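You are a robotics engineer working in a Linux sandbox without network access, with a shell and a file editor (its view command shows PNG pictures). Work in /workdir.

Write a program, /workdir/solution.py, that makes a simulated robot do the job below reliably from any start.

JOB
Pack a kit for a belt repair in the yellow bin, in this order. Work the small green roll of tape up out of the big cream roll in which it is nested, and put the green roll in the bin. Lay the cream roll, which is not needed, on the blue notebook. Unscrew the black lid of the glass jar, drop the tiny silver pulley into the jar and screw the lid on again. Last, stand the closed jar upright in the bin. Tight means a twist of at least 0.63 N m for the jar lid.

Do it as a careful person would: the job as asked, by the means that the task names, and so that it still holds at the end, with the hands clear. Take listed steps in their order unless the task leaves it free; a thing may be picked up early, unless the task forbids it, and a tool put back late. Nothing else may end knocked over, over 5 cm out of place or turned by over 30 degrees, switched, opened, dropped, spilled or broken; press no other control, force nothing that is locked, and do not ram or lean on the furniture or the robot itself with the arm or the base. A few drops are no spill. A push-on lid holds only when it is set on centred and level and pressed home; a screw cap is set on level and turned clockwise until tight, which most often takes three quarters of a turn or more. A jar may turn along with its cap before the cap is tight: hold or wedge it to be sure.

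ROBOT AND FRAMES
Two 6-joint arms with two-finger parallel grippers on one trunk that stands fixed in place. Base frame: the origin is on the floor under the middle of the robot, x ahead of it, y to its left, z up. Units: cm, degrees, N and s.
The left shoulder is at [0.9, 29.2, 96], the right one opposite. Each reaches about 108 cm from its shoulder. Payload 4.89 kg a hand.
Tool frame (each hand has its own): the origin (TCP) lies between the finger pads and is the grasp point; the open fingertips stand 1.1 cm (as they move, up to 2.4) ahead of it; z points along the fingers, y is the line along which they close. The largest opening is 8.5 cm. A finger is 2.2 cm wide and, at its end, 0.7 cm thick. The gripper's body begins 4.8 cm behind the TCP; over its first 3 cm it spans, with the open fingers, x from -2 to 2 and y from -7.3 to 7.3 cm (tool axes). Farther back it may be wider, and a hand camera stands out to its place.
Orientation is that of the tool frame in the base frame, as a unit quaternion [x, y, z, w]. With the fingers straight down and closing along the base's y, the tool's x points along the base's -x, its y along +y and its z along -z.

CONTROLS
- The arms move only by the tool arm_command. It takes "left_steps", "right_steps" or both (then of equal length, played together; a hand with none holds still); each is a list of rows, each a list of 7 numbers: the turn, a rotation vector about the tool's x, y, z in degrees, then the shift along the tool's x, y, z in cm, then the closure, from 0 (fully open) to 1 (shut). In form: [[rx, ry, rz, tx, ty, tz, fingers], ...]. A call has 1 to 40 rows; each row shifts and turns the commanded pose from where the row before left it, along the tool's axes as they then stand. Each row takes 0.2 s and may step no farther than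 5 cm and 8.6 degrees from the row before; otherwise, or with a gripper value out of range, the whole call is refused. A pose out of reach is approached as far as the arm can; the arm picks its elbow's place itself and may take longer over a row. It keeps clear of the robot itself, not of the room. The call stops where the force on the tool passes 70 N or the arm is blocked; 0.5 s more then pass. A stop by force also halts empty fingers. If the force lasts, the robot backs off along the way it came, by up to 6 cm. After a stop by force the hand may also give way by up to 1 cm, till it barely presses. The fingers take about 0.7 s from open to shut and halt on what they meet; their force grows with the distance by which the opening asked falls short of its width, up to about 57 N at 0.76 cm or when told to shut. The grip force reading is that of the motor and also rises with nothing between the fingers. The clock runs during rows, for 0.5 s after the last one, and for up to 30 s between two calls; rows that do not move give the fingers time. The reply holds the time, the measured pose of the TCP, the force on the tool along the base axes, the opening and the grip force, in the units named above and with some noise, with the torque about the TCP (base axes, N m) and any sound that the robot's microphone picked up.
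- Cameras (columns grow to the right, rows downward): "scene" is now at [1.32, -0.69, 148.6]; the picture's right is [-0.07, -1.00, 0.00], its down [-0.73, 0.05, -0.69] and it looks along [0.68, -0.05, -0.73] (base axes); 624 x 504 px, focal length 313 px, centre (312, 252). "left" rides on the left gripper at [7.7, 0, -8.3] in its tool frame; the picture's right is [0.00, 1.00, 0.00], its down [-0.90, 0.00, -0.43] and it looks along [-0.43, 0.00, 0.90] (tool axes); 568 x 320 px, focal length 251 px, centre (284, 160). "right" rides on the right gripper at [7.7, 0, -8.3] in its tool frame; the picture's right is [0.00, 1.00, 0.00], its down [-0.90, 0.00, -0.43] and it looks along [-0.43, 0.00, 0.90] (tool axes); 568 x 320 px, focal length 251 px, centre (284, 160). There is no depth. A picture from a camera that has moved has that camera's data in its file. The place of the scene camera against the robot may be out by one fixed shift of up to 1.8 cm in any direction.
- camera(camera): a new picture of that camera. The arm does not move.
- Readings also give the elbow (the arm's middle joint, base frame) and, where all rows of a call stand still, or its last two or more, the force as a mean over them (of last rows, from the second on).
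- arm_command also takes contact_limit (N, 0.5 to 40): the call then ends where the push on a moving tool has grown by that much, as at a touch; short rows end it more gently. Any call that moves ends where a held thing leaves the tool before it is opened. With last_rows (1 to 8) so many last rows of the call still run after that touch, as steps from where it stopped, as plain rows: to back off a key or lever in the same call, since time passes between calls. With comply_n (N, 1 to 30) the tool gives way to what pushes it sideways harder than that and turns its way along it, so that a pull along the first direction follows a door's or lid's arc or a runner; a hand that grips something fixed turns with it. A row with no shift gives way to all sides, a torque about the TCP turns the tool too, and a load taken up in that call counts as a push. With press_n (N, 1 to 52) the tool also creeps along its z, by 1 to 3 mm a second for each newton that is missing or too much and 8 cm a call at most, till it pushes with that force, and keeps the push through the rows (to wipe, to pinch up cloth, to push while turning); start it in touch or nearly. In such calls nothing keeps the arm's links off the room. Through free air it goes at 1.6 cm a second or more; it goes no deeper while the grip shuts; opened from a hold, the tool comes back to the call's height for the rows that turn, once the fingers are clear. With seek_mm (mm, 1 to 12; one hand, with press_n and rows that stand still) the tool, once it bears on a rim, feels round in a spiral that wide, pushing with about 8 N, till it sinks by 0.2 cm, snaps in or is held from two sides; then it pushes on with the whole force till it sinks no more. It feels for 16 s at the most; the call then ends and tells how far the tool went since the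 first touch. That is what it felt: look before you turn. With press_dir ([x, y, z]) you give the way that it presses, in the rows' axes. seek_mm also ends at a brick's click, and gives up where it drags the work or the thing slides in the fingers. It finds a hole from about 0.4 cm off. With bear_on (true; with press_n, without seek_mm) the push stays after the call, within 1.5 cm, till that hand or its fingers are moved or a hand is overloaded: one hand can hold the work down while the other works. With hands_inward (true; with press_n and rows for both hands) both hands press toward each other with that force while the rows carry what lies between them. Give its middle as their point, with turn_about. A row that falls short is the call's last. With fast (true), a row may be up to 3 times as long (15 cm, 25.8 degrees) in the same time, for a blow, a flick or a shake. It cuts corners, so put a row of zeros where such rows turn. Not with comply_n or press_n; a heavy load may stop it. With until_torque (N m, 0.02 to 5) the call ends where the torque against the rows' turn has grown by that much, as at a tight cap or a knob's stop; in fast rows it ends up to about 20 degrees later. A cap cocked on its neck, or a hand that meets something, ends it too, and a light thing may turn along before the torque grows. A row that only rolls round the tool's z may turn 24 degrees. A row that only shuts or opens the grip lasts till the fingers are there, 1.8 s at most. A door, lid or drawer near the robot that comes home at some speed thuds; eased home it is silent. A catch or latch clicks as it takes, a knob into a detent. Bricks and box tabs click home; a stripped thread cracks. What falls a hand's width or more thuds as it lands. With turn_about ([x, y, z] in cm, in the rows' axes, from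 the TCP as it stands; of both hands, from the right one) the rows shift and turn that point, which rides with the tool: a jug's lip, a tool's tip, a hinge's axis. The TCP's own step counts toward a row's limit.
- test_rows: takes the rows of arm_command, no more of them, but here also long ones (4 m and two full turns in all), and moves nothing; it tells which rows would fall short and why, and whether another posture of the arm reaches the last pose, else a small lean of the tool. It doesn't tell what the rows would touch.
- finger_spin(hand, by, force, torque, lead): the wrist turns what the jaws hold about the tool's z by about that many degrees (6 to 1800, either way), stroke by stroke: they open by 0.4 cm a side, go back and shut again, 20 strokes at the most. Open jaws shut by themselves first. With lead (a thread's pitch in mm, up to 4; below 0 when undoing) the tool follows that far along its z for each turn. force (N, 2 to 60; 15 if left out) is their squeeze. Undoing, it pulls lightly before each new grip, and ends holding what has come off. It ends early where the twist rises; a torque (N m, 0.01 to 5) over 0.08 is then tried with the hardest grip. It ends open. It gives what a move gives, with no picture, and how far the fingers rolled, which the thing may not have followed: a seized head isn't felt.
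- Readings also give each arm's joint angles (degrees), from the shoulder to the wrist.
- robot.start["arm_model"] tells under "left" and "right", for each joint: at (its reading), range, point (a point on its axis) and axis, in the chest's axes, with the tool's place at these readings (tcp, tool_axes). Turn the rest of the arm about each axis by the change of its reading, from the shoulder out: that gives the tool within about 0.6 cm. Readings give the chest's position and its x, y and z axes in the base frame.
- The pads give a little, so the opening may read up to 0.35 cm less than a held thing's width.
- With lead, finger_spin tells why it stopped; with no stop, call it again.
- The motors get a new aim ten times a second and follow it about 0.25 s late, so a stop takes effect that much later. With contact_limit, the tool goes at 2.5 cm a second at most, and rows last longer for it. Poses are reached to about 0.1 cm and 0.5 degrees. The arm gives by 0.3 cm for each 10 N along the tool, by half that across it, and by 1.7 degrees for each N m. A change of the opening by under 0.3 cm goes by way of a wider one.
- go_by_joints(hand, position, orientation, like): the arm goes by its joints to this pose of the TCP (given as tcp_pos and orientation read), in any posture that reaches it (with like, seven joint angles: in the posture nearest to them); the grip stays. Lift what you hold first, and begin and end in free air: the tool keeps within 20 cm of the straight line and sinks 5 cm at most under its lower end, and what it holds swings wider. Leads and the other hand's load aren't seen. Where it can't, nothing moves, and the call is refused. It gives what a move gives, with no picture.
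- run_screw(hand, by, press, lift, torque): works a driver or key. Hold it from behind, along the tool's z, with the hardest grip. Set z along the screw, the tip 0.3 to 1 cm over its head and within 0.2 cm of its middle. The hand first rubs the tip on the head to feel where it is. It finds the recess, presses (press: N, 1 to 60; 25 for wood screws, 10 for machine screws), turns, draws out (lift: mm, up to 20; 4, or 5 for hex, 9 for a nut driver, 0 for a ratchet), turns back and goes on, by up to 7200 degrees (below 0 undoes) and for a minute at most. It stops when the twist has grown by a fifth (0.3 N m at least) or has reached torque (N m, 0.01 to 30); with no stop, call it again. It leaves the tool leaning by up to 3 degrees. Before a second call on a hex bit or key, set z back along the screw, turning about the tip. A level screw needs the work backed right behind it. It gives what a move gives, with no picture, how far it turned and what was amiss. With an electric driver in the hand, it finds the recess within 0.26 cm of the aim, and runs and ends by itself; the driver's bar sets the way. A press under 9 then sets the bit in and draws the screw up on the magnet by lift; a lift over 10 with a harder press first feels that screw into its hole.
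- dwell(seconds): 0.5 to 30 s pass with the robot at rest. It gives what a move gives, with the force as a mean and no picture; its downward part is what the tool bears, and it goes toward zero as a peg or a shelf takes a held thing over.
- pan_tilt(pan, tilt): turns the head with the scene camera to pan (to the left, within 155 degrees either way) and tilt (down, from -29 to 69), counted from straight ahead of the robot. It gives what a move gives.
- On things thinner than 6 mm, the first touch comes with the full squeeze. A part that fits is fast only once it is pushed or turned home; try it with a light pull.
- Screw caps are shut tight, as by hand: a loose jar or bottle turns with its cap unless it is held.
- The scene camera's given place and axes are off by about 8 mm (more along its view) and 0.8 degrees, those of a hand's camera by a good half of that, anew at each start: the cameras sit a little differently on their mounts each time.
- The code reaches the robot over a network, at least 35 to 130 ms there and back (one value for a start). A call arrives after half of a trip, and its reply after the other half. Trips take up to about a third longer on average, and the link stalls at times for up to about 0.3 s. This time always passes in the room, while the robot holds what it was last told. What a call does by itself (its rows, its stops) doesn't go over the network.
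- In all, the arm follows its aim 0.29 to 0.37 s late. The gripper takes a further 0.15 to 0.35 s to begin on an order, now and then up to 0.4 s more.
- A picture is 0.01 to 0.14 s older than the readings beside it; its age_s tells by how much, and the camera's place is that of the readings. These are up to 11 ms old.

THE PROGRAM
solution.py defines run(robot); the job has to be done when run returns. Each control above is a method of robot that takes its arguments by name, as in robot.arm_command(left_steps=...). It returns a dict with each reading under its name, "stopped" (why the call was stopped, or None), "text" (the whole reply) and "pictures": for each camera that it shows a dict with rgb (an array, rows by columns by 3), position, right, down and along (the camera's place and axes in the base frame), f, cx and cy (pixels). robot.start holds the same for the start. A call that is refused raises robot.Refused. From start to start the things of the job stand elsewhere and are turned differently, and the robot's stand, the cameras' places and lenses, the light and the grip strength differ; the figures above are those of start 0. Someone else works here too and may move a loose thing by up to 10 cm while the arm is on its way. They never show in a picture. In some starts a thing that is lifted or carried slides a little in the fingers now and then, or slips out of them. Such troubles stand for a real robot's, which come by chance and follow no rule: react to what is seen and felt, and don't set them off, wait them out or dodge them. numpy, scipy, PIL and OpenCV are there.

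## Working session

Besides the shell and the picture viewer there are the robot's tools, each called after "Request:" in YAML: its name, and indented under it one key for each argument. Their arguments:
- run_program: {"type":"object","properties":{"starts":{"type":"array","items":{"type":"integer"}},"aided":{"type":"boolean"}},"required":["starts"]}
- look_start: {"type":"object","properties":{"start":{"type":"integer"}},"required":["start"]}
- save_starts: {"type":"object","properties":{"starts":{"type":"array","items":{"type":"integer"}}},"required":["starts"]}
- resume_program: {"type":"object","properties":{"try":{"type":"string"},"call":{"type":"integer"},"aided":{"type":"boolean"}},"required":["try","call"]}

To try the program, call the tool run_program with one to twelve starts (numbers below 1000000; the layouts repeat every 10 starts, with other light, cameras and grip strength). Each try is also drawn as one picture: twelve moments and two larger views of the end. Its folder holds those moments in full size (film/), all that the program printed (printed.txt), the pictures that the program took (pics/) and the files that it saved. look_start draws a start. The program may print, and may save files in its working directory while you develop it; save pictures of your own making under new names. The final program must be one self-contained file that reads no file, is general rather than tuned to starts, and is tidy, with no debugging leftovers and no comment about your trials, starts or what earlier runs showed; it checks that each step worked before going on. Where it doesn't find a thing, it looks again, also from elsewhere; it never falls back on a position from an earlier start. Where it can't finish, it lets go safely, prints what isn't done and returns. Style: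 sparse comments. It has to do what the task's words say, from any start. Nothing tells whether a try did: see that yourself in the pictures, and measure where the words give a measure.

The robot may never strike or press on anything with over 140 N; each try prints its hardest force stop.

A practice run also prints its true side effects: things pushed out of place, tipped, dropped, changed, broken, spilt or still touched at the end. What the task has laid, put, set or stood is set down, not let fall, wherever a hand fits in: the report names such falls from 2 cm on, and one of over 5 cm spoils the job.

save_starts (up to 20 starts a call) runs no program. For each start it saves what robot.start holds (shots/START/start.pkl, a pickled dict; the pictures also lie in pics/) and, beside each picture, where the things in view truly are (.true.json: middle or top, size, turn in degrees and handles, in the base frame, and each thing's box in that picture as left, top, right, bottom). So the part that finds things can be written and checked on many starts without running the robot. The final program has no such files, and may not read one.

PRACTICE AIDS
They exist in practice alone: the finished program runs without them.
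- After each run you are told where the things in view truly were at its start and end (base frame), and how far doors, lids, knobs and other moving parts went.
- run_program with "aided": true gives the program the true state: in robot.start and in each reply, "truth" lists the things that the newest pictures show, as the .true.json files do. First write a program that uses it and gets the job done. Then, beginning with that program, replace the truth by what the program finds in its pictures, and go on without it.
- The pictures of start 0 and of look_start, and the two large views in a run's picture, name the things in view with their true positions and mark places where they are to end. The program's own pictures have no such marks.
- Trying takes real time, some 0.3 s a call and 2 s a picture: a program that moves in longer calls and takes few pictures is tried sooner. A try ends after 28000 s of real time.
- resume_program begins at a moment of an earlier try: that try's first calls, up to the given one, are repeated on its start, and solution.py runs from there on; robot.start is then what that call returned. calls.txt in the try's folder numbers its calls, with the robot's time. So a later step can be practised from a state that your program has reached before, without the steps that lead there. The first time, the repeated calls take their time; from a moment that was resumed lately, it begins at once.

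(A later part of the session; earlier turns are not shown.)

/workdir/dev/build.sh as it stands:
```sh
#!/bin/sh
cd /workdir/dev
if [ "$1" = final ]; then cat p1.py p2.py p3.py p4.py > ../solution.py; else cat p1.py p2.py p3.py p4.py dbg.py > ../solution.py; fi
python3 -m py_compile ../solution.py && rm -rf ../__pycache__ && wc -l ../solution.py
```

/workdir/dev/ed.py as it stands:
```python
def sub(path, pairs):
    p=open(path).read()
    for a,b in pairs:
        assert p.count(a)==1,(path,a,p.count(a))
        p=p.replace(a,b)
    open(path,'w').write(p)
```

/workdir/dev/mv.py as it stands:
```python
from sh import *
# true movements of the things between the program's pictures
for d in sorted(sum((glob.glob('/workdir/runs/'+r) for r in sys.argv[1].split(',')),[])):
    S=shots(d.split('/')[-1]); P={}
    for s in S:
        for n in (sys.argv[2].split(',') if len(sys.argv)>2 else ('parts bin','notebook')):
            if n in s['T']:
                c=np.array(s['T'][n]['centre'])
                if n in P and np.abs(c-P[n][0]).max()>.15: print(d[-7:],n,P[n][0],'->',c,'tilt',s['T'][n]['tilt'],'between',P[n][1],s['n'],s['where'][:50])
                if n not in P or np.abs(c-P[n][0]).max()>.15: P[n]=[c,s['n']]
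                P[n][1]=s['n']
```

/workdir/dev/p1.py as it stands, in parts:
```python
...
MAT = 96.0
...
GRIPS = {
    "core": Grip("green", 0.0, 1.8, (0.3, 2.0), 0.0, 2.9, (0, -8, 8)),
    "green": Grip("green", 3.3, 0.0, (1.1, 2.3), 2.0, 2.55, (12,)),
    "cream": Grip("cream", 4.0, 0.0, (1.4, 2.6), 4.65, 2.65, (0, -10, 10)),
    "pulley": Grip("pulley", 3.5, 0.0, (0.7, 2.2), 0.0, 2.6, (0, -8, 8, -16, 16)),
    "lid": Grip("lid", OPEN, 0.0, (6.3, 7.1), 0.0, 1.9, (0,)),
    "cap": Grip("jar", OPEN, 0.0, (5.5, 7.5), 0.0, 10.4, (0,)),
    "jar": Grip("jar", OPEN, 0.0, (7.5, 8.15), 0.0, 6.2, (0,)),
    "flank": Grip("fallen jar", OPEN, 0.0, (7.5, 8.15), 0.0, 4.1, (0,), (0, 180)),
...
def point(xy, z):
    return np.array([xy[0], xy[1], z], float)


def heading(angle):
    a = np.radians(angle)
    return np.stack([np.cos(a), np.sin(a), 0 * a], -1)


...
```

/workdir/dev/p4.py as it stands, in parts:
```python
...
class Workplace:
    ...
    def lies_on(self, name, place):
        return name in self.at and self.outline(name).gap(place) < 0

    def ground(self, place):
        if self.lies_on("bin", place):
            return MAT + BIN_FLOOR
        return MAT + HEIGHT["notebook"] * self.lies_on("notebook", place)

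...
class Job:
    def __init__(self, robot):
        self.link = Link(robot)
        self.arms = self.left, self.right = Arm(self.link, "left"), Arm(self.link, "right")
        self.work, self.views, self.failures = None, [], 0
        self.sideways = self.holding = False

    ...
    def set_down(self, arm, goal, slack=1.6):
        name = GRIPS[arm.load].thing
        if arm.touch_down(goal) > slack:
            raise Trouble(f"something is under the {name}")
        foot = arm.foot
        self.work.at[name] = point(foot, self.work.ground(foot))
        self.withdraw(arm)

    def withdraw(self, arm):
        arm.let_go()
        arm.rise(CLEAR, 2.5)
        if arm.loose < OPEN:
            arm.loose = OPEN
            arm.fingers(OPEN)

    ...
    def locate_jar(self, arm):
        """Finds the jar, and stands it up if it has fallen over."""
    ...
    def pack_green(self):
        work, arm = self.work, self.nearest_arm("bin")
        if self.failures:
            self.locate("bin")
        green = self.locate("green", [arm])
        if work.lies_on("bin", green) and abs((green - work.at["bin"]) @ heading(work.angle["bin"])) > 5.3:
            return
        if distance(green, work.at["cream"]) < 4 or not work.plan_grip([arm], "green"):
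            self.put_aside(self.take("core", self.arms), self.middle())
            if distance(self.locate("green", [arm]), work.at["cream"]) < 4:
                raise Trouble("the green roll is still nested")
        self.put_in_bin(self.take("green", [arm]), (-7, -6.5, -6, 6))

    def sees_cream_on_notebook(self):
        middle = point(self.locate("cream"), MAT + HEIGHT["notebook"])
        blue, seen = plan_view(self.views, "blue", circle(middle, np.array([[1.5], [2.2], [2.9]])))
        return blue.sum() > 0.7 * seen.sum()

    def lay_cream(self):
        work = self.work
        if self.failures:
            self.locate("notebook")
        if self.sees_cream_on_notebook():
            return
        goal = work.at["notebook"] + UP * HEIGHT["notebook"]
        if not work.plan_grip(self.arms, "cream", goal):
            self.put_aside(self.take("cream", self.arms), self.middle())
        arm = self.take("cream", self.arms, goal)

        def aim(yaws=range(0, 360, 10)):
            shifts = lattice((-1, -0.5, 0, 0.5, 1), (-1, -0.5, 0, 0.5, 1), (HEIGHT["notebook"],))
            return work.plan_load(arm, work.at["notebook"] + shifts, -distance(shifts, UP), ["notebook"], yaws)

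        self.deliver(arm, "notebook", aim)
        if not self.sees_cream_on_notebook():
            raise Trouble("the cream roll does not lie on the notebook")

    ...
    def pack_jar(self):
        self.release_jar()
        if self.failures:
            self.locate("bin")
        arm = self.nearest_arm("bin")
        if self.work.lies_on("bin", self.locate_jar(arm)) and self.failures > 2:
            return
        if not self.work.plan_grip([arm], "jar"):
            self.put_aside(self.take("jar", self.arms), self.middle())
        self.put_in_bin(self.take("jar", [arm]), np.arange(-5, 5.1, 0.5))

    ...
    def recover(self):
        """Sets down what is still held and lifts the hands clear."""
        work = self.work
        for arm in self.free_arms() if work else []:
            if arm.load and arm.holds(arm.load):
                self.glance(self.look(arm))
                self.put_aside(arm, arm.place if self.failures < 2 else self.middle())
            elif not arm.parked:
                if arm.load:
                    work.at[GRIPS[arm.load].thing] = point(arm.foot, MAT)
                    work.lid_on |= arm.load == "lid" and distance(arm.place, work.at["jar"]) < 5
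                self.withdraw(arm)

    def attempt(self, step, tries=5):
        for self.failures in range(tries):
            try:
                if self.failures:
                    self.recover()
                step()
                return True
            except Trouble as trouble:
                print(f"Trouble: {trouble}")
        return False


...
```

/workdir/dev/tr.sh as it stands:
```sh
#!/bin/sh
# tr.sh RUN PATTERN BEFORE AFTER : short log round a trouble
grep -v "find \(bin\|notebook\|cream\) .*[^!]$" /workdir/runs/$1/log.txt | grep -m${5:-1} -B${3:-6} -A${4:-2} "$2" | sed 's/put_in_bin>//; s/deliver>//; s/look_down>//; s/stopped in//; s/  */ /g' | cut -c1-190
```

```bash
cd /workdir/dev && ./tr.sh 023_start0 "TROUBLE the jar left" 5 0 1; echo; ./tr.sh 023_start7 "TROUBLE the jar left" 3 0 1; for s in 0 1 3; do echo; grep "stand_jar_up>\(take>fingers\|put_aside\)" ../runs/023_start$s/log.txt | sed 's/pack_jar>locate_jar>stand_jar_up>//; s/put_aside>put_down>//; s/  */ /g' | cut -c1-130; done; python3 mv.py 023_start0,023_start1,023_start3 'wash jar,parts bin' | cut -c1-130
```

```text
122 318s pack_jar>take>close_in>settle r [ 59.61 -0.47 104.72] F [-0.4, -0.1, 0.4] w 8.52 g 0.1 
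123 320s pack_jar>take>close_in>settle r [ 59.72 -0.39 104.71] F [0.2, 0.4, 0.1] w 8.52 g 0.1 
124 323s pack_jar>take>close_in r [ 59.72 -0.36 102.15] F [-0.2, 0.0, -0.5] w 8.52 g 0.1 
125 325s pack_jar>take>fingers r [ 59.73 -0.38 102.2 ] F [-0.4, 0.5, 2.7] w 7.84 g 56.7 
126 328s pack_jar>carry>rise r [ 59.55 -0.31 110.51] F [-0.1, -0.8, -0.5] w 0.0 g 39.6 row 9 (right hand): the held thing left the tool 
TROUBLE the jar left the fingers

45 104s tip>take>close_in l [ 59.93 19.22 106.34] F [0.1, -0.5, 0.1] w 8.53 g 0.0 
46 106s tip>take>fingers l [ 59.94 19.23 106.36] F [-0.4, 0.4, 0.7] w 6.69 g 54.0 
47 108s tip>rise l [ 60.02 19.19 113.67] F [-0.8, 0.4, 0.3] w 0.0 g 40.6 row 8 (left hand): the held thing left the tool 
TROUBLE the jar left the fingers

89 226s take>fingers l [ 59.66 21.88 100.63] F [0.2, 0.6, 2.0] w 6.76 g 54.9 
90 229s carry>rise l [ 59.58 21.9 109.49] F [0.2, -0.8, -0.9] w 6.76 g 55.0 
91 232s carry l [ 59.13 22.1 109.6 ] F [-0.3, -0.9, -1.4] w 6.76 g 54.8 
92 235s set_down>touch_down l [ 59.07 22.04 106.92] F [0.1, 0.4, -2.4] w 6.76 g 54.7 
93 238s set_down>touch_down l [ 59.16 22.19 106.18] F [0.5, 1.0, 0.6] w 6.76 g 55.0 stopped in row 11 (left hand): touch 
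94 239s set_down>withdraw>let_go>fingers l [ 59.16 22.19 106.18] F [-0.4, 0.4, -0.2] w 8.5 g 0.0 
95 241s set_down>withdraw>rise l [ 59.15 22.2 113.07] F [-0.6, 0.2, 0.1] w 8.5 g 0.1 

81 211s take>fingers r [ 61.77 -2.8 100.81] F [-0.3, 0.5, 2.5] w 6.78 g 43.9 
82 216s carry>rise r [ 61.96 -2.76 117.67] F [0.1, -0.3, -2.5] w 6.78 g 43.9 
83 221s carry r [ 59.61 11.45 118.07] F [-0.6, -0.2, -1.9] w 6.78 g 43.7 
84 227s set_down>touch_down r [ 59.64 11.26 107.08] F [0.1, -0.2, -1.6] w 6.78 g 44.0 
85 230s set_down>touch_down r [ 59.72 11.26 106.46] F [0.6, 0.5, -0.2] w 6.78 g 44.0 stopped in row 11 (right hand): touch 
86 231s set_down>withdraw>let_go>fingers r [ 59.72 11.26 106.47] F [-0.2, -0.1, -0.2] w 8.5 g 0.0 
87 234s set_down>withdraw>rise r [ 59.81 11.41 112.88] F [0.2, -0.4, 0.0] w 8.5 g 0.0 

131 364s take>fingers l [ 54.95 4.08 100.73] F [-0.8, 0.2, 2.5] w 6.8 g 56.3 
132 367s carry>rise l [ 54.98 4.02 108.4 ] F [0.4, 0.4, -2.0] w 6.8 g 56.6 
133 370s carry l [ 49.9 8.55 108.62] F [0.1, -0.1, -1.7] w 6.8 g 56.7 
134 372s carry>rise l [ 49.99 8.42 111.97] F [0.4, -0.7, -1.7] w 6.8 g 55.9 
135 376s carry l [ 53.58 1.65 112.1 ] F [0.1, 0.3, -2.1] w 6.8 g 56.4 
136 379s set_down>touch_down l [ 53.8 1.58 107.09] F [0.2, 0.1, -1.5] w 6.8 g 56.2 
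137 382s set_down>touch_down l [ 53.63 1.58 106.29] F [-0.7, 0.4, 0.6] w 6.8 g 56.7 stopped in row 11 (left hand): touch 
138 383s set_down>withdraw>let_go>fingers l [ 53.63 1.57 106.29] F [0.1, -0.3, -0.2] w 8.49 g 0.2 
139 386s set_down>withdraw>rise l [ 53.75 1.6 112.94] F [0.8, 0.2, -0.5] w 8.49 g 0.0 
_start0 wash jar [ 44.8  22.1 100.9] -> [ 54.4  22.4 100. ] tilt 89 between 43 58 pack_jar>locate_jar>locate>look_down
_start0 wash jar [ 54.4  22.4 100. ] -> [ 59.7  22.  100.9] tilt 0 between 85 100 pack_jar>locate_jar>locate>look_down
_start0 wash jar [ 59.7  22.  100.9] -> [ 59.8  -0.5 100.9] tilt 0 between 105 119 pack_jar>take
_start0 wash jar [ 59.8  -0.5 100.9] -> [ 59.2  -0.5 100.9] tilt 0 between 119 130 pack_jar>locate>look_down
_start0 wash jar [ 59.2  -0.5 100.9] -> [ 50.8 -16.6 115.9] tilt 0 between 134 142 pack_jar>put_in_bin>deliver>watch
_start0 wash jar [ 50.8 -16.6 115.9] -> [ 50.8 -16.6 101.3] tilt 0 between 143 150 pack_jar>put_in_bin>locate>look_down
_start1 wash jar [ 46.2  15.3 100.9] -> [65.9 -6.3 99.9] tilt 90 between 43 59 pack_jar>locate_jar>locate>look_down
_start1 wash jar [65.9 -6.3 99.9] -> [ 60.1  12.  100.9] tilt 0 between 78 89 pack_jar>locate_jar>locate>look_down
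_start1 parts bin [ 60.8 -23.1 102.2] -> [ 60.6 -23.3 102.2] tilt 0 between 78 89 pack_jar>locate_jar>locate>look_down
_start1 wash jar [ 60.1  12.  100.9] -> [ 60.1 -19.8 115.8] tilt 2 between 91 98 pack_jar>put_in_bin>deliver>watch
_start1 wash jar [ 60.1 -19.8 115.8] -> [ 60.3 -22.2 101.3] tilt 0 between 99 106 pack_jar>put_in_bin>locate>look_down
_start3 wash jar [ 49.7  34.2 100.9] -> [ 59.7  28.9 100. ] tilt 89 between 43 56 lay_in_bin>locate>look_down
_start3 wash jar [ 59.7  28.9 100. ] -> [53.6 -1.  99.9] tilt 90 between 58 71 lay_in_bin>locate>look_down
_start3 wash jar [53.6 -1.  99.9] -> [ 68.2 -12.9 100.3] tilt 90 between 76 87 pack_jar>locate_jar>locate>look_down
_start3 wash jar [ 68.2 -12.9 100.3] -> [52.2 -0.5 99.9] tilt 90 between 112 123 pack_jar>locate_jar>stand_jar_up>make_room_for_sl
_start3 wash jar [52.2 -0.5 99.9] -> [ 54.4   1.8 100.9] tilt 0 between 128 144 pack_jar>locate_jar>locate>look_down
_start3 wash jar [ 54.4   1.8 100.9] -> [ 67.2 -13.2 115.9] tilt 0 between 146 153 pack_jar>put_in_bin>deliver>watch
_start3 wash jar [ 67.2 -13.2 115.9] -> [ 67.1 -13.2 101.3] tilt 0 between 154 161 pack_jar>put_in_bin>locate>look_down
```

```bash
cd /workdir/dev && python3 mv.py 017_start49,017_start55,016_start46,017_start59 'wash jar,insulating tape' | grep -v "put_in\|watch" | cut -c1-140; for r in 017_start49 017_start55 016_start46 017_start59; do ./tr.sh $r "fingers missed" 4 0 | cut -c1-120; done; cat > /tmp/e.py <<'E'
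from ed import sub
sub('p4.py',[
('''        self.work, self.views, self.failures = None, [], 0
''','''        self.work, self.views, self.failures, self.slipped = None, [], 0, set()
'''),
('''        self.work.at[name] = point(foot, self.work.ground(foot))
        self.withdraw(arm)
''','''        self.work.at[name] = point(foot, self.work.ground(foot))
        self.slipped.discard(name)
        self.withdraw(arm)

    def may_stay(self, name):
        """What has slipped into its place is taken up and set down properly, as long as that seems possible."""
        return name not in self.slipped or self.failures > 4
'''),
('''        if work.lies_on("bin", green) and abs((green - work.at["bin"]) @ heading(work.angle["bin"])) > 5.3:
''','''        if work.lies_on("bin", green) and self.may_stay("green"):
'''),
('''        if self.sees_cream_on_notebook():
            return
''','''        if self.sees_cream_on_notebook() and self.may_stay("cream"):
            return
'''),
('''self.locate_jar(arm)) and self.failures > 2:''','''self.locate_jar(arm)) and self.may_stay("jar"):'''),
('''                    work.at[GRIPS[arm.load].thing] = point(arm.foot, MAT)
''','''                    self.slipped.add(GRIPS[arm.load].thing)
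                    work.at[GRIPS[arm.load].thing] = point(arm.foot, MAT)
'''),
('def attempt(self, step, tries=5):','def attempt(self, step, tries=7):'),
])
E
PYTHONPATH=. python3 /tmp/e.py; ./build.sh
```

```text
start46 insulating tape [58.7 13.3 96.9] -> [61.4 20.4 96.9] tilt 0 between 41 52 pack_green>locate>look_down
start46 wash jar [ 57.4  28.3 100.9] -> [ 52.5  15.  100.9] tilt 0 between 112 129 open_jar>hold_jar>locate>look_down
start49 insulating tape [65.3  4.  96.9] -> [51.8  3.8 96.9] tilt 0 between 40 53 pack_green>locate>look_down
start49 wash jar [ 61.1  26.9 100.9] -> [ 51.2  16.6 100.9] tilt 0 between 110 127 open_jar>hold_jar>locate>look_down
start49 wash jar [ 51.2  16.6 100.9] -> [ 51.3  16.4 100.9] tilt 0 between 176 188 close_jar
start55 insulating tape [65.4 -6.8 96.9] -> [53.5 -5.  96.9] tilt 0 between 40 53 pack_green>locate>look_down
start55 insulating tape [53.5 -5.  96.9] -> [ 49.5 -18.2  96.9] tilt 0 between 55 65 pack_green>locate>look_down
start55 wash jar [ 65.3  20.4 100.9] -> [ 55.9  12.4 100.9] tilt 0 between 130 146 open_jar>hold_jar>locate>look_down
start55 wash jar [ 55.9  12.4 100.9] -> [ 55.7  12.4 100.9] tilt 0 between 196 206 close_jar
start55 wash jar [ 55.7  12.4 100.9] -> [ 62.6  -0.7 100.9] tilt 0 between 218 224 recover
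start55 wash jar [ 62.6  -0.7 100.9] -> [ 62.5  -1.  100.9] tilt 0 between 224 233 pack_jar>locate>look_down
start59 insulating tape [65.3  4.  96.9] -> [51.7  3.7 96.9] tilt 0 between 40 53 pack_green>locate>look_down
start59 insulating tape [51.7  3.7 96.9] -> [52.6 10.4 96.9] tilt 0 between 55 64 pack_green>locate>look_down
start59 wash jar [ 61.1  26.9 100.9] -> [ 51.2  16.6 100.9] tilt 0 between 118 134 open_jar>hold_jar>locate>look_down
101 254s open_jar>hold_jar>take>close_in>feel_to l [ 61.17 26.73 104.27] F [0.5, 1.1, -0.9] w 8.53 g 0.1 
102 256s open_jar>hold_jar>take>close_in>settle l [ 61.05 26.82 104.29] F [-0.5, 1.0, -0.9] w 8.53 g 0.0 
103 259s open_jar>hold_jar>take>close_in l [ 61.1 26.86 101.75] F [0.2, 1.2, 1.9] w 8.53 g 0.2 
104 261s open_jar>hold_jar>take>fingers l [ 61.11 26.88 101.93] F [-0.7, 0.4, 4.2] w 8.16 g 44.2 
TROUBLE the fingers missed the jar
121 296s open_jar>hold_jar>take>close_in>feel_to l [ 65.31 20.32 104.17] F [0.1, -0.7, -1.0] w 8.51 g 0.0 
122 297s open_jar>hold_jar>take>close_in>settle l [ 65.21 20.44 104.32] F [0.0, -0.2, 0.3] w 8.51 g 0.0 
123 301s open_jar>hold_jar>take>close_in l [ 65.31 20.4 101.77] F [-0.4, -0.3, 2.7] w 8.56 g 0.5 
124 302s open_jar>hold_jar>take>fingers l [ 65.3 20.41 101.92] F [0.9, 1.0, 8.2] w 8.16 g 45.5 
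TROUBLE the fingers missed the jar
44 104s pack_green>take>close_in>settle r [ 58.61 11.28 101.29] F [0.3, -0.6, -0.7] w 3.26 g 0.0 
45 106s pack_green>take>close_in>settle r [ 58.73 11.32 101.31] F [-0.5, 0.9, -0.2] w 3.26 g 0.0 
46 109s pack_green>take>close_in r [58.7 11.12 98.84] F [0.7, 0.0, 0.5] w 3.26 g 0.0 
47 111s pack_green>take>fingers r [58.7 11.12 98.85] F [-0.6, 0.1, 0.0] w 0.0 g 39.4 
TROUBLE the fingers missed the green
56 134s pack_green>take>close_in>fingers r [ 51.37 1.8 113.05] F [0.3, 0.6, -0.1] w 3.24 g 0.1 
57 140s pack_green>take>close_in>feel_to r [ 51.4 1.67 101.29] F [0.0, 0.1, -0.4] w 3.24 g 0.0 
58 143s pack_green>take>close_in r [51.33 1.76 98.79] F [0.1, 0.2, -0.1] w 3.24 g 0.0 
59 144s pack_green>take>fingers r [51.34 1.76 98.79] F [0.0, -0.6, -0.2] w 0.03 g 39.2 
TROUBLE the fingers missed the green
1375 ../solution.py
```

```bash
cd /workdir/dev && sed -i 's/(7.5, 8.15)/(7.5, 8.3)/' p1.py && ./build.sh
```

```text
1375 ../solution.py
```

Request:
run_program:
  starts: [60,61,62,63,64,65,66,67,68,69,70,77]
  aided: true

```text
start 60: the program ran to its end; ended at 516 s after 182 calls; force stops 0; side effects: none; picture: runs/024_start60/film.png
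truly, at the start (base frame, cm): insulating tape middle [53.8, 8.0, 96.9], turned 180.0 degrees; parts bin middle [53.6, -18.5, 102.2], turned -128.0 degrees; masking tape middle [45.0, 5.0, 97.2], turned 180.0 degrees; notebook middle [72.2, 12.7, 96.6], turned -105.0 degrees; wash jar middle [44.8, 22.1, 100.9], turned -156.0 degrees; belt pulley middle [50.6, 13.0, 96.8], turned 81.0 degrees; motor bin top [53.6, -18.5, 96.4], turned -128.0 degrees; jar lid middle [44.8, 22.1, 105.4], turned -156.0 degrees
truly, at the end (base frame, cm): insulating tape middle [47.9, -14.1, 97.3], turned -162.0 degrees; parts bin middle [53.6, -18.5, 102.2], turned -128.0 degrees; masking tape middle [72.2, 12.4, 98.4], turned -167.0 degrees; notebook middle [72.2, 12.7, 96.6], turned -105.0 degrees; wash jar middle [54.8, -19.4, 101.3], turned 170.0 degrees; belt pulley middle [54.8, -19.5, 97.6], turned -102.0 degrees; motor bin top [53.6, -18.5, 96.4], turned -128.0 degrees; jar lid middle [54.8, -19.4, 105.8], turned 83.0 degrees
truly, parts that move: top tool chest drawer slides from 0 (shut) to 375 (open) mm: 0 at the start, 0 to 0 on the way, 0 at the end; second tool chest drawer slides from 0 (shut) to 375 (open) mm: 0 at the start, 0 to 0 on the way, 0 at the end; third tool chest drawer slides from 0 (shut) to 375 (open) mm: 0 at the start, 0 to 0 on the way, 0 at the end; fourth tool chest drawer slides from 0 (shut) to 375 (open) mm: 0 at the start, 0 to 0 on the way, 0 at the end
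The kit is packed.

start 61: the program ran to its end; ended at 562 s after 201 calls; force stops 0; side effects: none; picture: runs/024_start61/film.png
truly, at the start (base frame, cm): insulating tape middle [52.0, 1.3, 96.9], turned 180.0 degrees; parts bin middle [60.8, -23.1, 102.2], turned -170.0 degrees; masking tape middle [52.0, 1.3, 97.2], turned 180.0 degrees; notebook middle [69.9, 4.9, 96.6], turned -28.0 degrees; wash jar middle [46.2, 15.3, 100.9], turned -47.0 degrees; belt pulley middle [69.2, 20.4, 96.8], turned -27.0 degrees; motor bin top [60.8, -23.1, 96.4], turned -170.0 degrees; jar lid middle [46.2, 15.3, 105.4], turned -47.0 degrees
truly, at the end (base frame, cm): parts bin middle [60.8, -23.1, 102.2], turned -170.0 degrees; masking tape middle [70.6, 4.6, 98.4], turned 116.0 degrees; notebook middle [69.9, 4.9, 96.6], turned -28.0 degrees; wash jar middle [61.9, -24.5, 101.3], turned -75.0 degrees; belt pulley middle [61.9, -24.4, 97.6], turned 7.0 degrees; motor bin top [60.8, -23.1, 96.4], turned -170.0 degrees; jar lid middle [61.9, -24.5, 105.8], turned 172.0 degrees
truly, parts that move: top tool chest drawer slides from 0 (shut) to 375 (open) mm: 0 at the start, 0 to 0 on the way, 0 at the end; second tool chest drawer slides from 0 (shut) to 375 (open) mm: 0 at the start, 0 to 0 on the way, 0 at the end; third tool chest drawer slides from 0 (shut) to 375 (open) mm: 0 at the start, 0 to 0 on the way, 0 at the end; fourth tool chest drawer slides from 0 (shut) to 375 (open) mm: 0 at the start, 0 to 0 on the way, 0 at the end
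The kit is packed.

start 62: the program ran to its end; ended at 609 s after 220 calls; force stops 0; side effects: none; picture: runs/024_start62/film.png
truly, at the start (base frame, cm): insulating tape middle [48.5, -9.9, 96.9], turned 180.0 degrees; parts bin middle [57.0, -23.8, 102.2], turned -90.0 degrees; masking tape middle [53.7, -0.8, 97.2], turned 180.0 degrees; notebook middle [71.7, 8.8, 96.6], turned -163.0 degrees; wash jar middle [65.9, 28.0, 100.9], turned -73.0 degrees; belt pulley middle [42.0, -14.7, 96.8], turned 26.0 degrees; motor bin top [57.0, -23.8, 96.4], turned -90.0 degrees; jar lid middle [65.9, 28.0, 105.4], turned -73.0 degrees
truly, at the end (base frame, cm): insulating tape middle [49.8, -23.9, 97.3], turned 79.0 degrees; parts bin middle [57.0, -23.8, 102.2], turned -90.0 degrees; masking tape middle [71.8, 8.9, 98.4], turned 128.0 degrees; notebook middle [71.7, 8.8, 96.6], turned -163.0 degrees; wash jar middle [58.4, -24.1, 101.3], turned -97.0 degrees; belt pulley middle [58.3, -24.4, 97.6], turned 74.0 degrees; motor bin top [57.0, -23.8, 96.4], turned -90.0 degrees; jar lid middle [58.4, -24.1, 105.8], turned -162.0 degrees
truly, parts that move: top tool chest drawer slides from 0 (shut) to 375 (open) mm: 0 at the start, 0 to 0 on the way, 0 at the end; second tool chest drawer slides from 0 (shut) to 375 (open) mm: 0 at the start, 0 to 0 on the way, 0 at the end; third tool chest drawer slides from 0 (shut) to 375 (open) mm: 0 at the start, 0 to 0 on the way, 0 at the end; fourth tool chest drawer slides from 0 (shut) to 375 (open) mm: 0 at the start, 0 to 0 on the way, 0 at the end
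The kit is packed.

start 63: the program ran to its end; ended at 760 s after 268 calls; force stops 0; side effects: none; picture: runs/024_start63/film.png
truly, at the start (base frame, cm): insulating tape middle [57.0, 14.1, 96.9], turned 180.0 degrees; parts bin middle [67.9, -12.6, 102.2], turned 115.0 degrees; masking tape middle [57.0, 14.1, 97.2], turned 180.0 degrees; notebook middle [80.0, 27.1, 96.6], turned -53.0 degrees; wash jar middle [49.7, 34.2, 100.9], turned 164.0 degrees; belt pulley middle [67.7, 15.7, 96.8], turned 109.0 degrees; motor bin top [67.9, -12.6, 96.4], turned 115.0 degrees; jar lid middle [49.7, 34.2, 105.4], turned 164.0 degrees
truly, at the end (base frame, cm): insulating tape middle [74.5, -9.9, 97.3], turned 113.0 degrees; parts bin middle [67.9, -12.6, 102.2], turned 115.0 degrees; masking tape middle [80.3, 26.8, 98.4], turned 145.0 degrees; notebook middle [80.0, 27.1, 96.6], turned -53.0 degrees; wash jar middle [66.7, -13.3, 101.3], turned 63.0 degrees; belt pulley middle [67.2, -15.8, 97.6], turned -87.0 degrees
truly, parts that move: top tool chest drawer slides from 0 (shut) to 375 (open) mm: 0 at the start, 0 to 0 on the way, 0 at the end; second tool chest drawer slides from 0 (shut) to 375 (open) mm: 0 at the start, 0 to 0 on the way, 0 at the end; third tool chest drawer slides from 0 (shut) to 375 (open) mm: 0 at the start, 0 to 0 on the way, 0 at the end; fourth tool chest drawer slides from 0 (shut) to 375 (open) mm: 0 at the start, 0 to 0 on the way, 0 at the end
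Trouble: the fingers missed the pulley
Trouble: the pulley left the fingers
The kit is packed.

start 64: the program ran to its end; ended at 582 s after 216 calls; force stops 0; side effects: none; picture: runs/024_start64/film.png
truly, at the start (base frame, cm): insulating tape middle [52.0, 13.5, 96.9], turned 180.0 degrees; parts bin middle [66.4, -9.8, 102.2], turned -142.0 degrees; masking tape middle [52.0, 13.5, 97.2], turned 180.0 degrees; notebook middle [74.8, 20.5, 96.6], turned 86.0 degrees; wash jar middle [52.4, 33.1, 100.9], turned 14.0 degrees; belt pulley middle [60.9, 15.1, 96.8], turned 166.0 degrees; motor bin top [66.4, -9.8, 96.4], turned -142.0 degrees; jar lid middle [52.4, 33.1, 105.4], turned 14.0 degrees
truly, at the end (base frame, cm): insulating tape middle [62.2, -4.1, 97.3], turned -178.0 degrees; parts bin middle [66.4, -9.8, 102.2], turned -142.0 degrees; masking tape middle [74.7, 21.0, 98.4], turned -172.0 degrees; notebook middle [74.8, 20.5, 96.6], turned 86.0 degrees; wash jar middle [66.7, -11.6, 101.3], turned -19.0 degrees; belt pulley middle [66.7, -11.6, 97.6], turned 164.0 degrees; motor bin top [66.4, -9.8, 96.4], turned -142.0 degrees
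truly, parts that move: top tool chest drawer slides from 0 (shut) to 375 (open) mm: 0 at the start, 0 to 0 on the way, 0 at the end; second tool chest drawer slides from 0 (shut) to 375 (open) mm: 0 at the start, 0 to 0 on the way, 0 at the end; third tool chest drawer slides from 0 (shut) to 375 (open) mm: 0 at the start, 0 to 0 on the way, 0 at the end; fourth tool chest drawer slides from 0 (shut) to 375 (open) mm: 0 at the start, 0 to 0 on the way, 0 at the end
The kit is packed.

start 65: the program ran to its end; ended at 627 s after 222 calls; force stops 0; side effects: none; picture: runs/024_start65/film.png
truly, at the start (base frame, cm): insulating tape middle [65.4, -6.8, 96.9], turned -180.0 degrees; parts bin middle [65.6, -30.2, 102.2], turned -92.0 degrees; masking tape middle [65.4, -6.1, 97.2], turned 180.0 degrees; notebook middle [80.1, -4.7, 96.6], turned 171.0 degrees; wash jar middle [65.3, 20.4, 100.9], turned 50.0 degrees; belt pulley middle [69.8, 8.8, 96.8], turned -82.0 degrees; motor bin top [65.6, -30.2, 96.4], turned -92.0 degrees; jar lid middle [65.3, 20.4, 105.4], turned 50.0 degrees
truly, at the end (base frame, cm): insulating tape middle [58.4, -30.0, 97.3], turned 93.0 degrees; parts bin middle [65.6, -30.2, 102.2], turned -92.0 degrees; masking tape middle [80.5, -4.7, 98.4], turned 108.0 degrees; notebook middle [80.1, -4.7, 96.6], turned 171.0 degrees; wash jar middle [67.2, -30.4, 101.3], turned 63.0 degrees; belt pulley middle [67.2, -30.4, 97.6], turned -17.0 degrees; motor bin top [65.6, -30.2, 96.4], turned -92.0 degrees
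truly, parts that move: top tool chest drawer slides from 0 (shut) to 375 (open) mm: 0 at the start, 0 to 0 on the way, 0 at the end; second tool chest drawer slides from 0 (shut) to 375 (open) mm: 0 at the start, 0 to 0 on the way, 0 at the end; third tool chest drawer slides from 0 (shut) to 375 (open) mm: 0 at the start, 0 to 0 on the way, 0 at the end; fourth tool chest drawer slides from 0 (shut) to 375 (open) mm: 0 at the start, 0 to 0 on the way, 0 at the end
The kit is packed.

start 66: the program ran to its end; ended at 612 s after 224 calls; force stops 0; side effects: none; picture: runs/024_start66/film.png
truly, at the start (base frame, cm): insulating tape middle [58.8, 13.3, 96.9], turned 180.0 degrees; parts bin middle [67.4, -10.5, 102.2], turned 72.0 degrees; masking tape middle [50.0, 10.3, 97.2], turned 180.0 degrees; notebook middle [71.1, 14.7, 96.6], turned 173.0 degrees; wash jar middle [57.4, 28.3, 100.9], turned 32.0 degrees; belt pulley middle [46.9, 24.9, 96.8], turned -145.0 degrees; motor bin top [67.4, -10.5, 96.4], turned 72.0 degrees; jar lid middle [57.4, 28.3, 105.4], turned 32.0 degrees
truly, at the end (base frame, cm): insulating tape middle [74.3, -12.7, 97.3], turned 94.0 degrees; parts bin middle [67.4, -10.5, 102.2], turned 72.0 degrees; masking tape middle [71.0, 14.5, 98.4], turned 162.0 degrees; notebook middle [71.1, 14.7, 96.6], turned 173.0 degrees; wash jar middle [66.3, -9.9, 101.3], turned 40.0 degrees; belt pulley middle [66.2, -9.9, 97.6], turned -141.0 degrees
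truly, parts that move: top tool chest drawer slides from 0 (shut) to 375 (open) mm: 0 at the start, 0 to 0 on the way, 0 at the end; second tool chest drawer slides from 0 (shut) to 375 (open) mm: 0 at the start, 0 to 0 on the way, 0 at the end; third tool chest drawer slides from 0 (shut) to 375 (open) mm: 0 at the start, 0 to 0 on the way, 0 at the end; fourth tool chest drawer slides from 0 (shut) to 375 (open) mm: 0 at the start, 0 to 0 on the way, 0 at the end
The kit is packed.

start 67: the program ran to its end; ended at 591 s after 211 calls; force stops 0; side effects: none; picture: runs/024_start67/film.png
truly, at the start (base frame, cm): insulating tape middle [52.0, -0.6, 96.9], turned 180.0 degrees; parts bin middle [60.5, -22.9, 102.2], turned 98.0 degrees; masking tape middle [52.0, -0.6, 97.2], turned 180.0 degrees; notebook middle [72.4, 2.3, 96.6], turned -148.0 degrees; wash jar middle [60.2, 19.2, 100.9], turned 15.0 degrees; belt pulley middle [49.1, 16.1, 96.8], turned -77.0 degrees; motor bin top [60.5, -22.9, 96.4], turned 98.0 degrees; jar lid middle [60.2, 19.2, 105.4], turned 15.0 degrees; top tool chest drawer middle [51.7, -10.0, 87.2], slid to 0.0 (shut 0.0, open 37.5)
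truly, at the end (base frame, cm): insulating tape middle [67.8, -22.1, 97.3], turned 96.0 degrees; parts bin middle [60.5, -22.9, 102.2], turned 98.0 degrees; masking tape middle [72.4, 2.3, 98.4], turned 103.0 degrees; notebook middle [72.4, 2.3, 96.6], turned -148.0 degrees; wash jar middle [59.2, -23.3, 101.3], turned -138.0 degrees; belt pulley middle [58.9, -23.4, 97.6], turned -139.0 degrees; jar lid middle [59.2, -23.3, 105.8], turned 115.0 degrees
truly, parts that move: top tool chest drawer slides from 0 (shut) to 375 (open) mm: 0 at the start, 0 to 0 on the way, 0 at the end; second tool chest drawer slides from 0 (shut) to 375 (open) mm: 0 at the start, 0 to 0 on the way, 0 at the end; third tool chest drawer slides from 0 (shut) to 375 (open) mm: 0 at the start, 0 to 0 on the way, 0 at the end; fourth tool chest drawer slides from 0 (shut) to 375 (open) mm: 0 at the start, 0 to 0 on the way, 0 at the end
The kit is packed.

start 68: the program ran to its end; ended at 555 s after 196 calls; force stops 0; side effects: none; picture: runs/024_start68/film.png
truly, at the start (base frame, cm): insulating tape middle [52.0, -14.8, 96.9], turned 179.0 degrees; parts bin middle [58.0, -28.6, 102.2], turned 100.0 degrees; masking tape middle [52.0, -6.0, 97.2], turned 180.0 degrees; notebook middle [71.9, 5.0, 96.6], turned 122.0 degrees; wash jar middle [60.0, 19.7, 100.9], turned 22.0 degrees; belt pulley middle [49.7, 7.1, 96.8], turned -76.0 degrees; motor bin top [58.0, -28.6, 96.4], turned 100.0 degrees; jar lid middle [60.0, 19.7, 105.4], turned 22.0 degrees
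truly, at the end (base frame, cm): insulating tape middle [65.2, -27.2, 97.3], turned -119.0 degrees; parts bin middle [58.0, -28.6, 102.2], turned 100.0 degrees; masking tape middle [71.7, 5.0, 98.4], turned 126.0 degrees; notebook middle [71.9, 5.0, 96.6], turned 122.0 degrees; wash jar middle [56.4, -28.7, 101.3], turned -87.0 degrees; motor bin top [58.0, -28.6, 96.4], turned 100.0 degrees; jar lid middle [56.4, -28.7, 105.8], turned -176.0 degrees
truly, parts that move: top tool chest drawer slides from 0 (shut) to 375 (open) mm: 0 at the start, 0 to 0 on the way, 0 at the end; second tool chest drawer slides from 0 (shut) to 375 (open) mm: 0 at the start, 0 to 0 on the way, 0 at the end; third tool chest drawer slides from 0 (shut) to 375 (open) mm: 0 at the start, 0 to 0 on the way, 0 at the end; fourth tool chest drawer slides from 0 (shut) to 375 (open) mm: 0 at the start, 0 to 0 on the way, 0 at the end
The kit is packed.

start 69: the program ran to its end; ended at 642 s after 218 calls; force stops 0; side effects: none; picture: runs/024_start69/film.png
truly, at the start (base frame, cm): insulating tape middle [65.3, 4.0, 96.9], turned -180.0 degrees; parts bin middle [71.3, -17.4, 102.2], turned -88.0 degrees; masking tape middle [64.6, 4.0, 97.2], turned 180.0 degrees; notebook middle [81.5, 5.0, 96.6], turned -180.0 degrees; wash jar middle [61.1, 26.9, 100.9], turned -134.0 degrees; belt pulley middle [51.0, 30.5, 96.8], turned -135.0 degrees; motor bin top [71.3, -17.4, 96.4], turned -88.0 degrees; jar lid middle [61.1, 26.9, 105.4], turned -134.0 degrees
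truly, at the end (base frame, cm): insulating tape middle [51.1, -7.4, 99.1], turned -42.0 degrees; parts bin middle [71.3, -17.4, 102.2], turned -88.0 degrees; masking tape middle [64.6, 4.0, 97.2], turned 180.0 degrees; notebook middle [81.5, 5.0, 96.6], turned -180.0 degrees; wash jar middle [61.1, 26.9, 100.9], turned -134.0 degrees; belt pulley middle [51.0, 30.5, 96.8], turned -135.0 degrees; motor bin top [71.3, -17.4, 96.4], turned -88.0 degrees; jar lid middle [61.1, 26.9, 105.4], turned -134.0 degrees
truly, parts that move: top tool chest drawer slides from 0 (shut) to 375 (open) mm: 0 at the start, 0 to 0 on the way, 0 at the end; second tool chest drawer slides from 0 (shut) to 375 (open) mm: 0 at the start, 0 to 0 on the way, 0 at the end; third tool chest drawer slides from 0 (shut) to 375 (open) mm: 0 at the start, 0 to 0 on the way, 0 at the end; fourth tool chest drawer slides from 0 (shut) to 375 (open) mm: 0 at the start, 0 to 0 on the way, 0 at the end
Trouble: the green left the fingers
Trouble: the green left the fingers
Trouble: the green is not in sight
Trouble: the green is not in sight
Trouble: the green is not in sight
Trouble: the green is not in sight
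Trouble: the green is not in sight
Not done: put the green roll in the bin; lay the cream roll on the notebook; unscrew the lid; drop the pulley into the jar; screw the lid on; stand the jar in the bin

start 70: the program ran to its end; ended at 621 s after 233 calls; force stops 0; side effects: none; picture: runs/024_start70/film.png
truly, at the start (base frame, cm): insulating tape middle [53.8, 8.0, 96.9], turned 180.0 degrees; parts bin middle [53.6, -18.5, 102.2], turned -128.0 degrees; masking tape middle [45.0, 5.0, 97.2], turned 180.0 degrees; notebook middle [72.2, 12.7, 96.6], turned -105.0 degrees; wash jar middle [44.8, 22.1, 100.9], turned -156.0 degrees; belt pulley middle [50.6, 13.0, 96.8], turned 81.0 degrees; motor bin top [53.6, -18.5, 96.4], turned -128.0 degrees; jar lid middle [44.8, 22.1, 105.4], turned -156.0 degrees; top tool chest drawer middle [51.7, 0.0, 87.2], slid to 0.0 (shut 0.0, open 37.5)
truly, at the end (base frame, cm): insulating tape middle [47.8, -14.2, 97.3], turned -159.0 degrees; parts bin middle [53.6, -18.5, 102.2], turned -128.0 degrees; masking tape middle [72.1, 12.5, 98.4], turned -167.0 degrees; notebook middle [72.2, 12.7, 96.6], turned -105.0 degrees; wash jar middle [54.7, -19.8, 101.3], turned -171.0 degrees; belt pulley middle [54.5, -19.8, 97.6], turned 50.0 degrees; motor bin top [53.6, -18.5, 96.4], turned -128.0 degrees; jar lid middle [54.7, -19.8, 105.8], turned 99.0 degrees
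truly, parts that move: top tool chest drawer slides from 0 (shut) to 375 (open) mm: 0 at the start, 0 to 0 on the way, 0 at the end; second tool chest drawer slides from 0 (shut) to 375 (open) mm: 0 at the start, 0 to 0 on the way, 0 at the end; third tool chest drawer slides from 0 (shut) to 375 (open) mm: 0 at the start, 0 to 0 on the way, 0 at the end; fourth tool chest drawer slides from 0 (shut) to 375 (open) mm: 0 at the start, 0 to 0 on the way, 0 at the end
Trouble: the fingers missed the pulley
The kit is packed.

start 77: the program ran to its end; ended at 582 s after 212 calls; force stops 0; side effects: none; picture: runs/024_start77/film.png
truly, at the start (base frame, cm): insulating tape middle [52.0, -0.6, 96.9], turned 180.0 degrees; parts bin middle [60.5, -22.9, 102.2], turned 98.0 degrees; masking tape middle [52.0, -0.6, 97.2], turned 180.0 degrees; notebook middle [72.4, 2.3, 96.6], turned -148.0 degrees; wash jar middle [60.2, 19.2, 100.9], turned 15.0 degrees; belt pulley middle [49.1, 16.1, 96.8], turned -77.0 degrees; motor bin top [60.5, -22.9, 96.4], turned 98.0 degrees; jar lid middle [60.2, 19.2, 105.4], turned 15.0 degrees; top tool chest drawer middle [51.7, -10.0, 87.2], slid to 0.0 (shut 0.0, open 37.5)
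truly, at the end (base frame, cm): insulating tape middle [67.6, -22.2, 97.3], turned 137.0 degrees; parts bin middle [60.5, -22.9, 102.2], turned 98.0 degrees; masking tape middle [72.5, 2.3, 98.4], turned 102.0 degrees; notebook middle [72.5, 2.3, 96.6], turned -149.0 degrees; wash jar middle [59.0, -22.0, 101.3], turned -135.0 degrees; belt pulley middle [59.1, -21.8, 97.6], turned -134.0 degrees; motor bin top [60.5, -22.9, 96.4], turned 98.0 degrees; jar lid middle [59.0, -22.0, 105.8], turned 138.0 degrees
truly, parts that move: top tool chest drawer slides from 0 (shut) to 375 (open) mm: 0 at the start, 0 to 0 on the way, 0 at the end; second tool chest drawer slides from 0 (shut) to 375 (open) mm: 0 at the start, 0 to 0 on the way, 0 at the end; third tool chest drawer slides from 0 (shut) to 375 (open) mm: 0 at the start, 0 to 0 on the way, 0 at the end; fourth tool chest drawer slides from 0 (shut) to 375 (open) mm: 0 at the start, 0 to 0 on the way, 0 at the end
The kit is packed.
```

```bash
cd /workdir; ls runs | tail -20; ls runs/024_start69; cat runs/024_start69/printed.txt | cut -c1-220 | head -120
```

```text
022_start0
022_start1
022_start3
022_start7
023_start0
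023_start1
023_start3
023_start7
024_start60
024_start61
024_start62
024_start63
024_start64
024_start65
024_start66
024_start67
024_start68
024_start69
024_start70
024_start77
calls.txt
film
film.png
log.txt
pics
printed.txt
shots.pkl
solution.py
Trouble: the green left the fingers
Trouble: the green left the fingers
Trouble: the green is not in sight
Trouble: the green is not in sight
Trouble: the green is not in sight
Trouble: the green is not in sight
Trouble: the green is not in sight
Not done: put the green roll in the bin; lay the cream roll on the notebook; unscrew the lid; drop the pulley into the jar; screw the lid on; stand the jar in the bin
```

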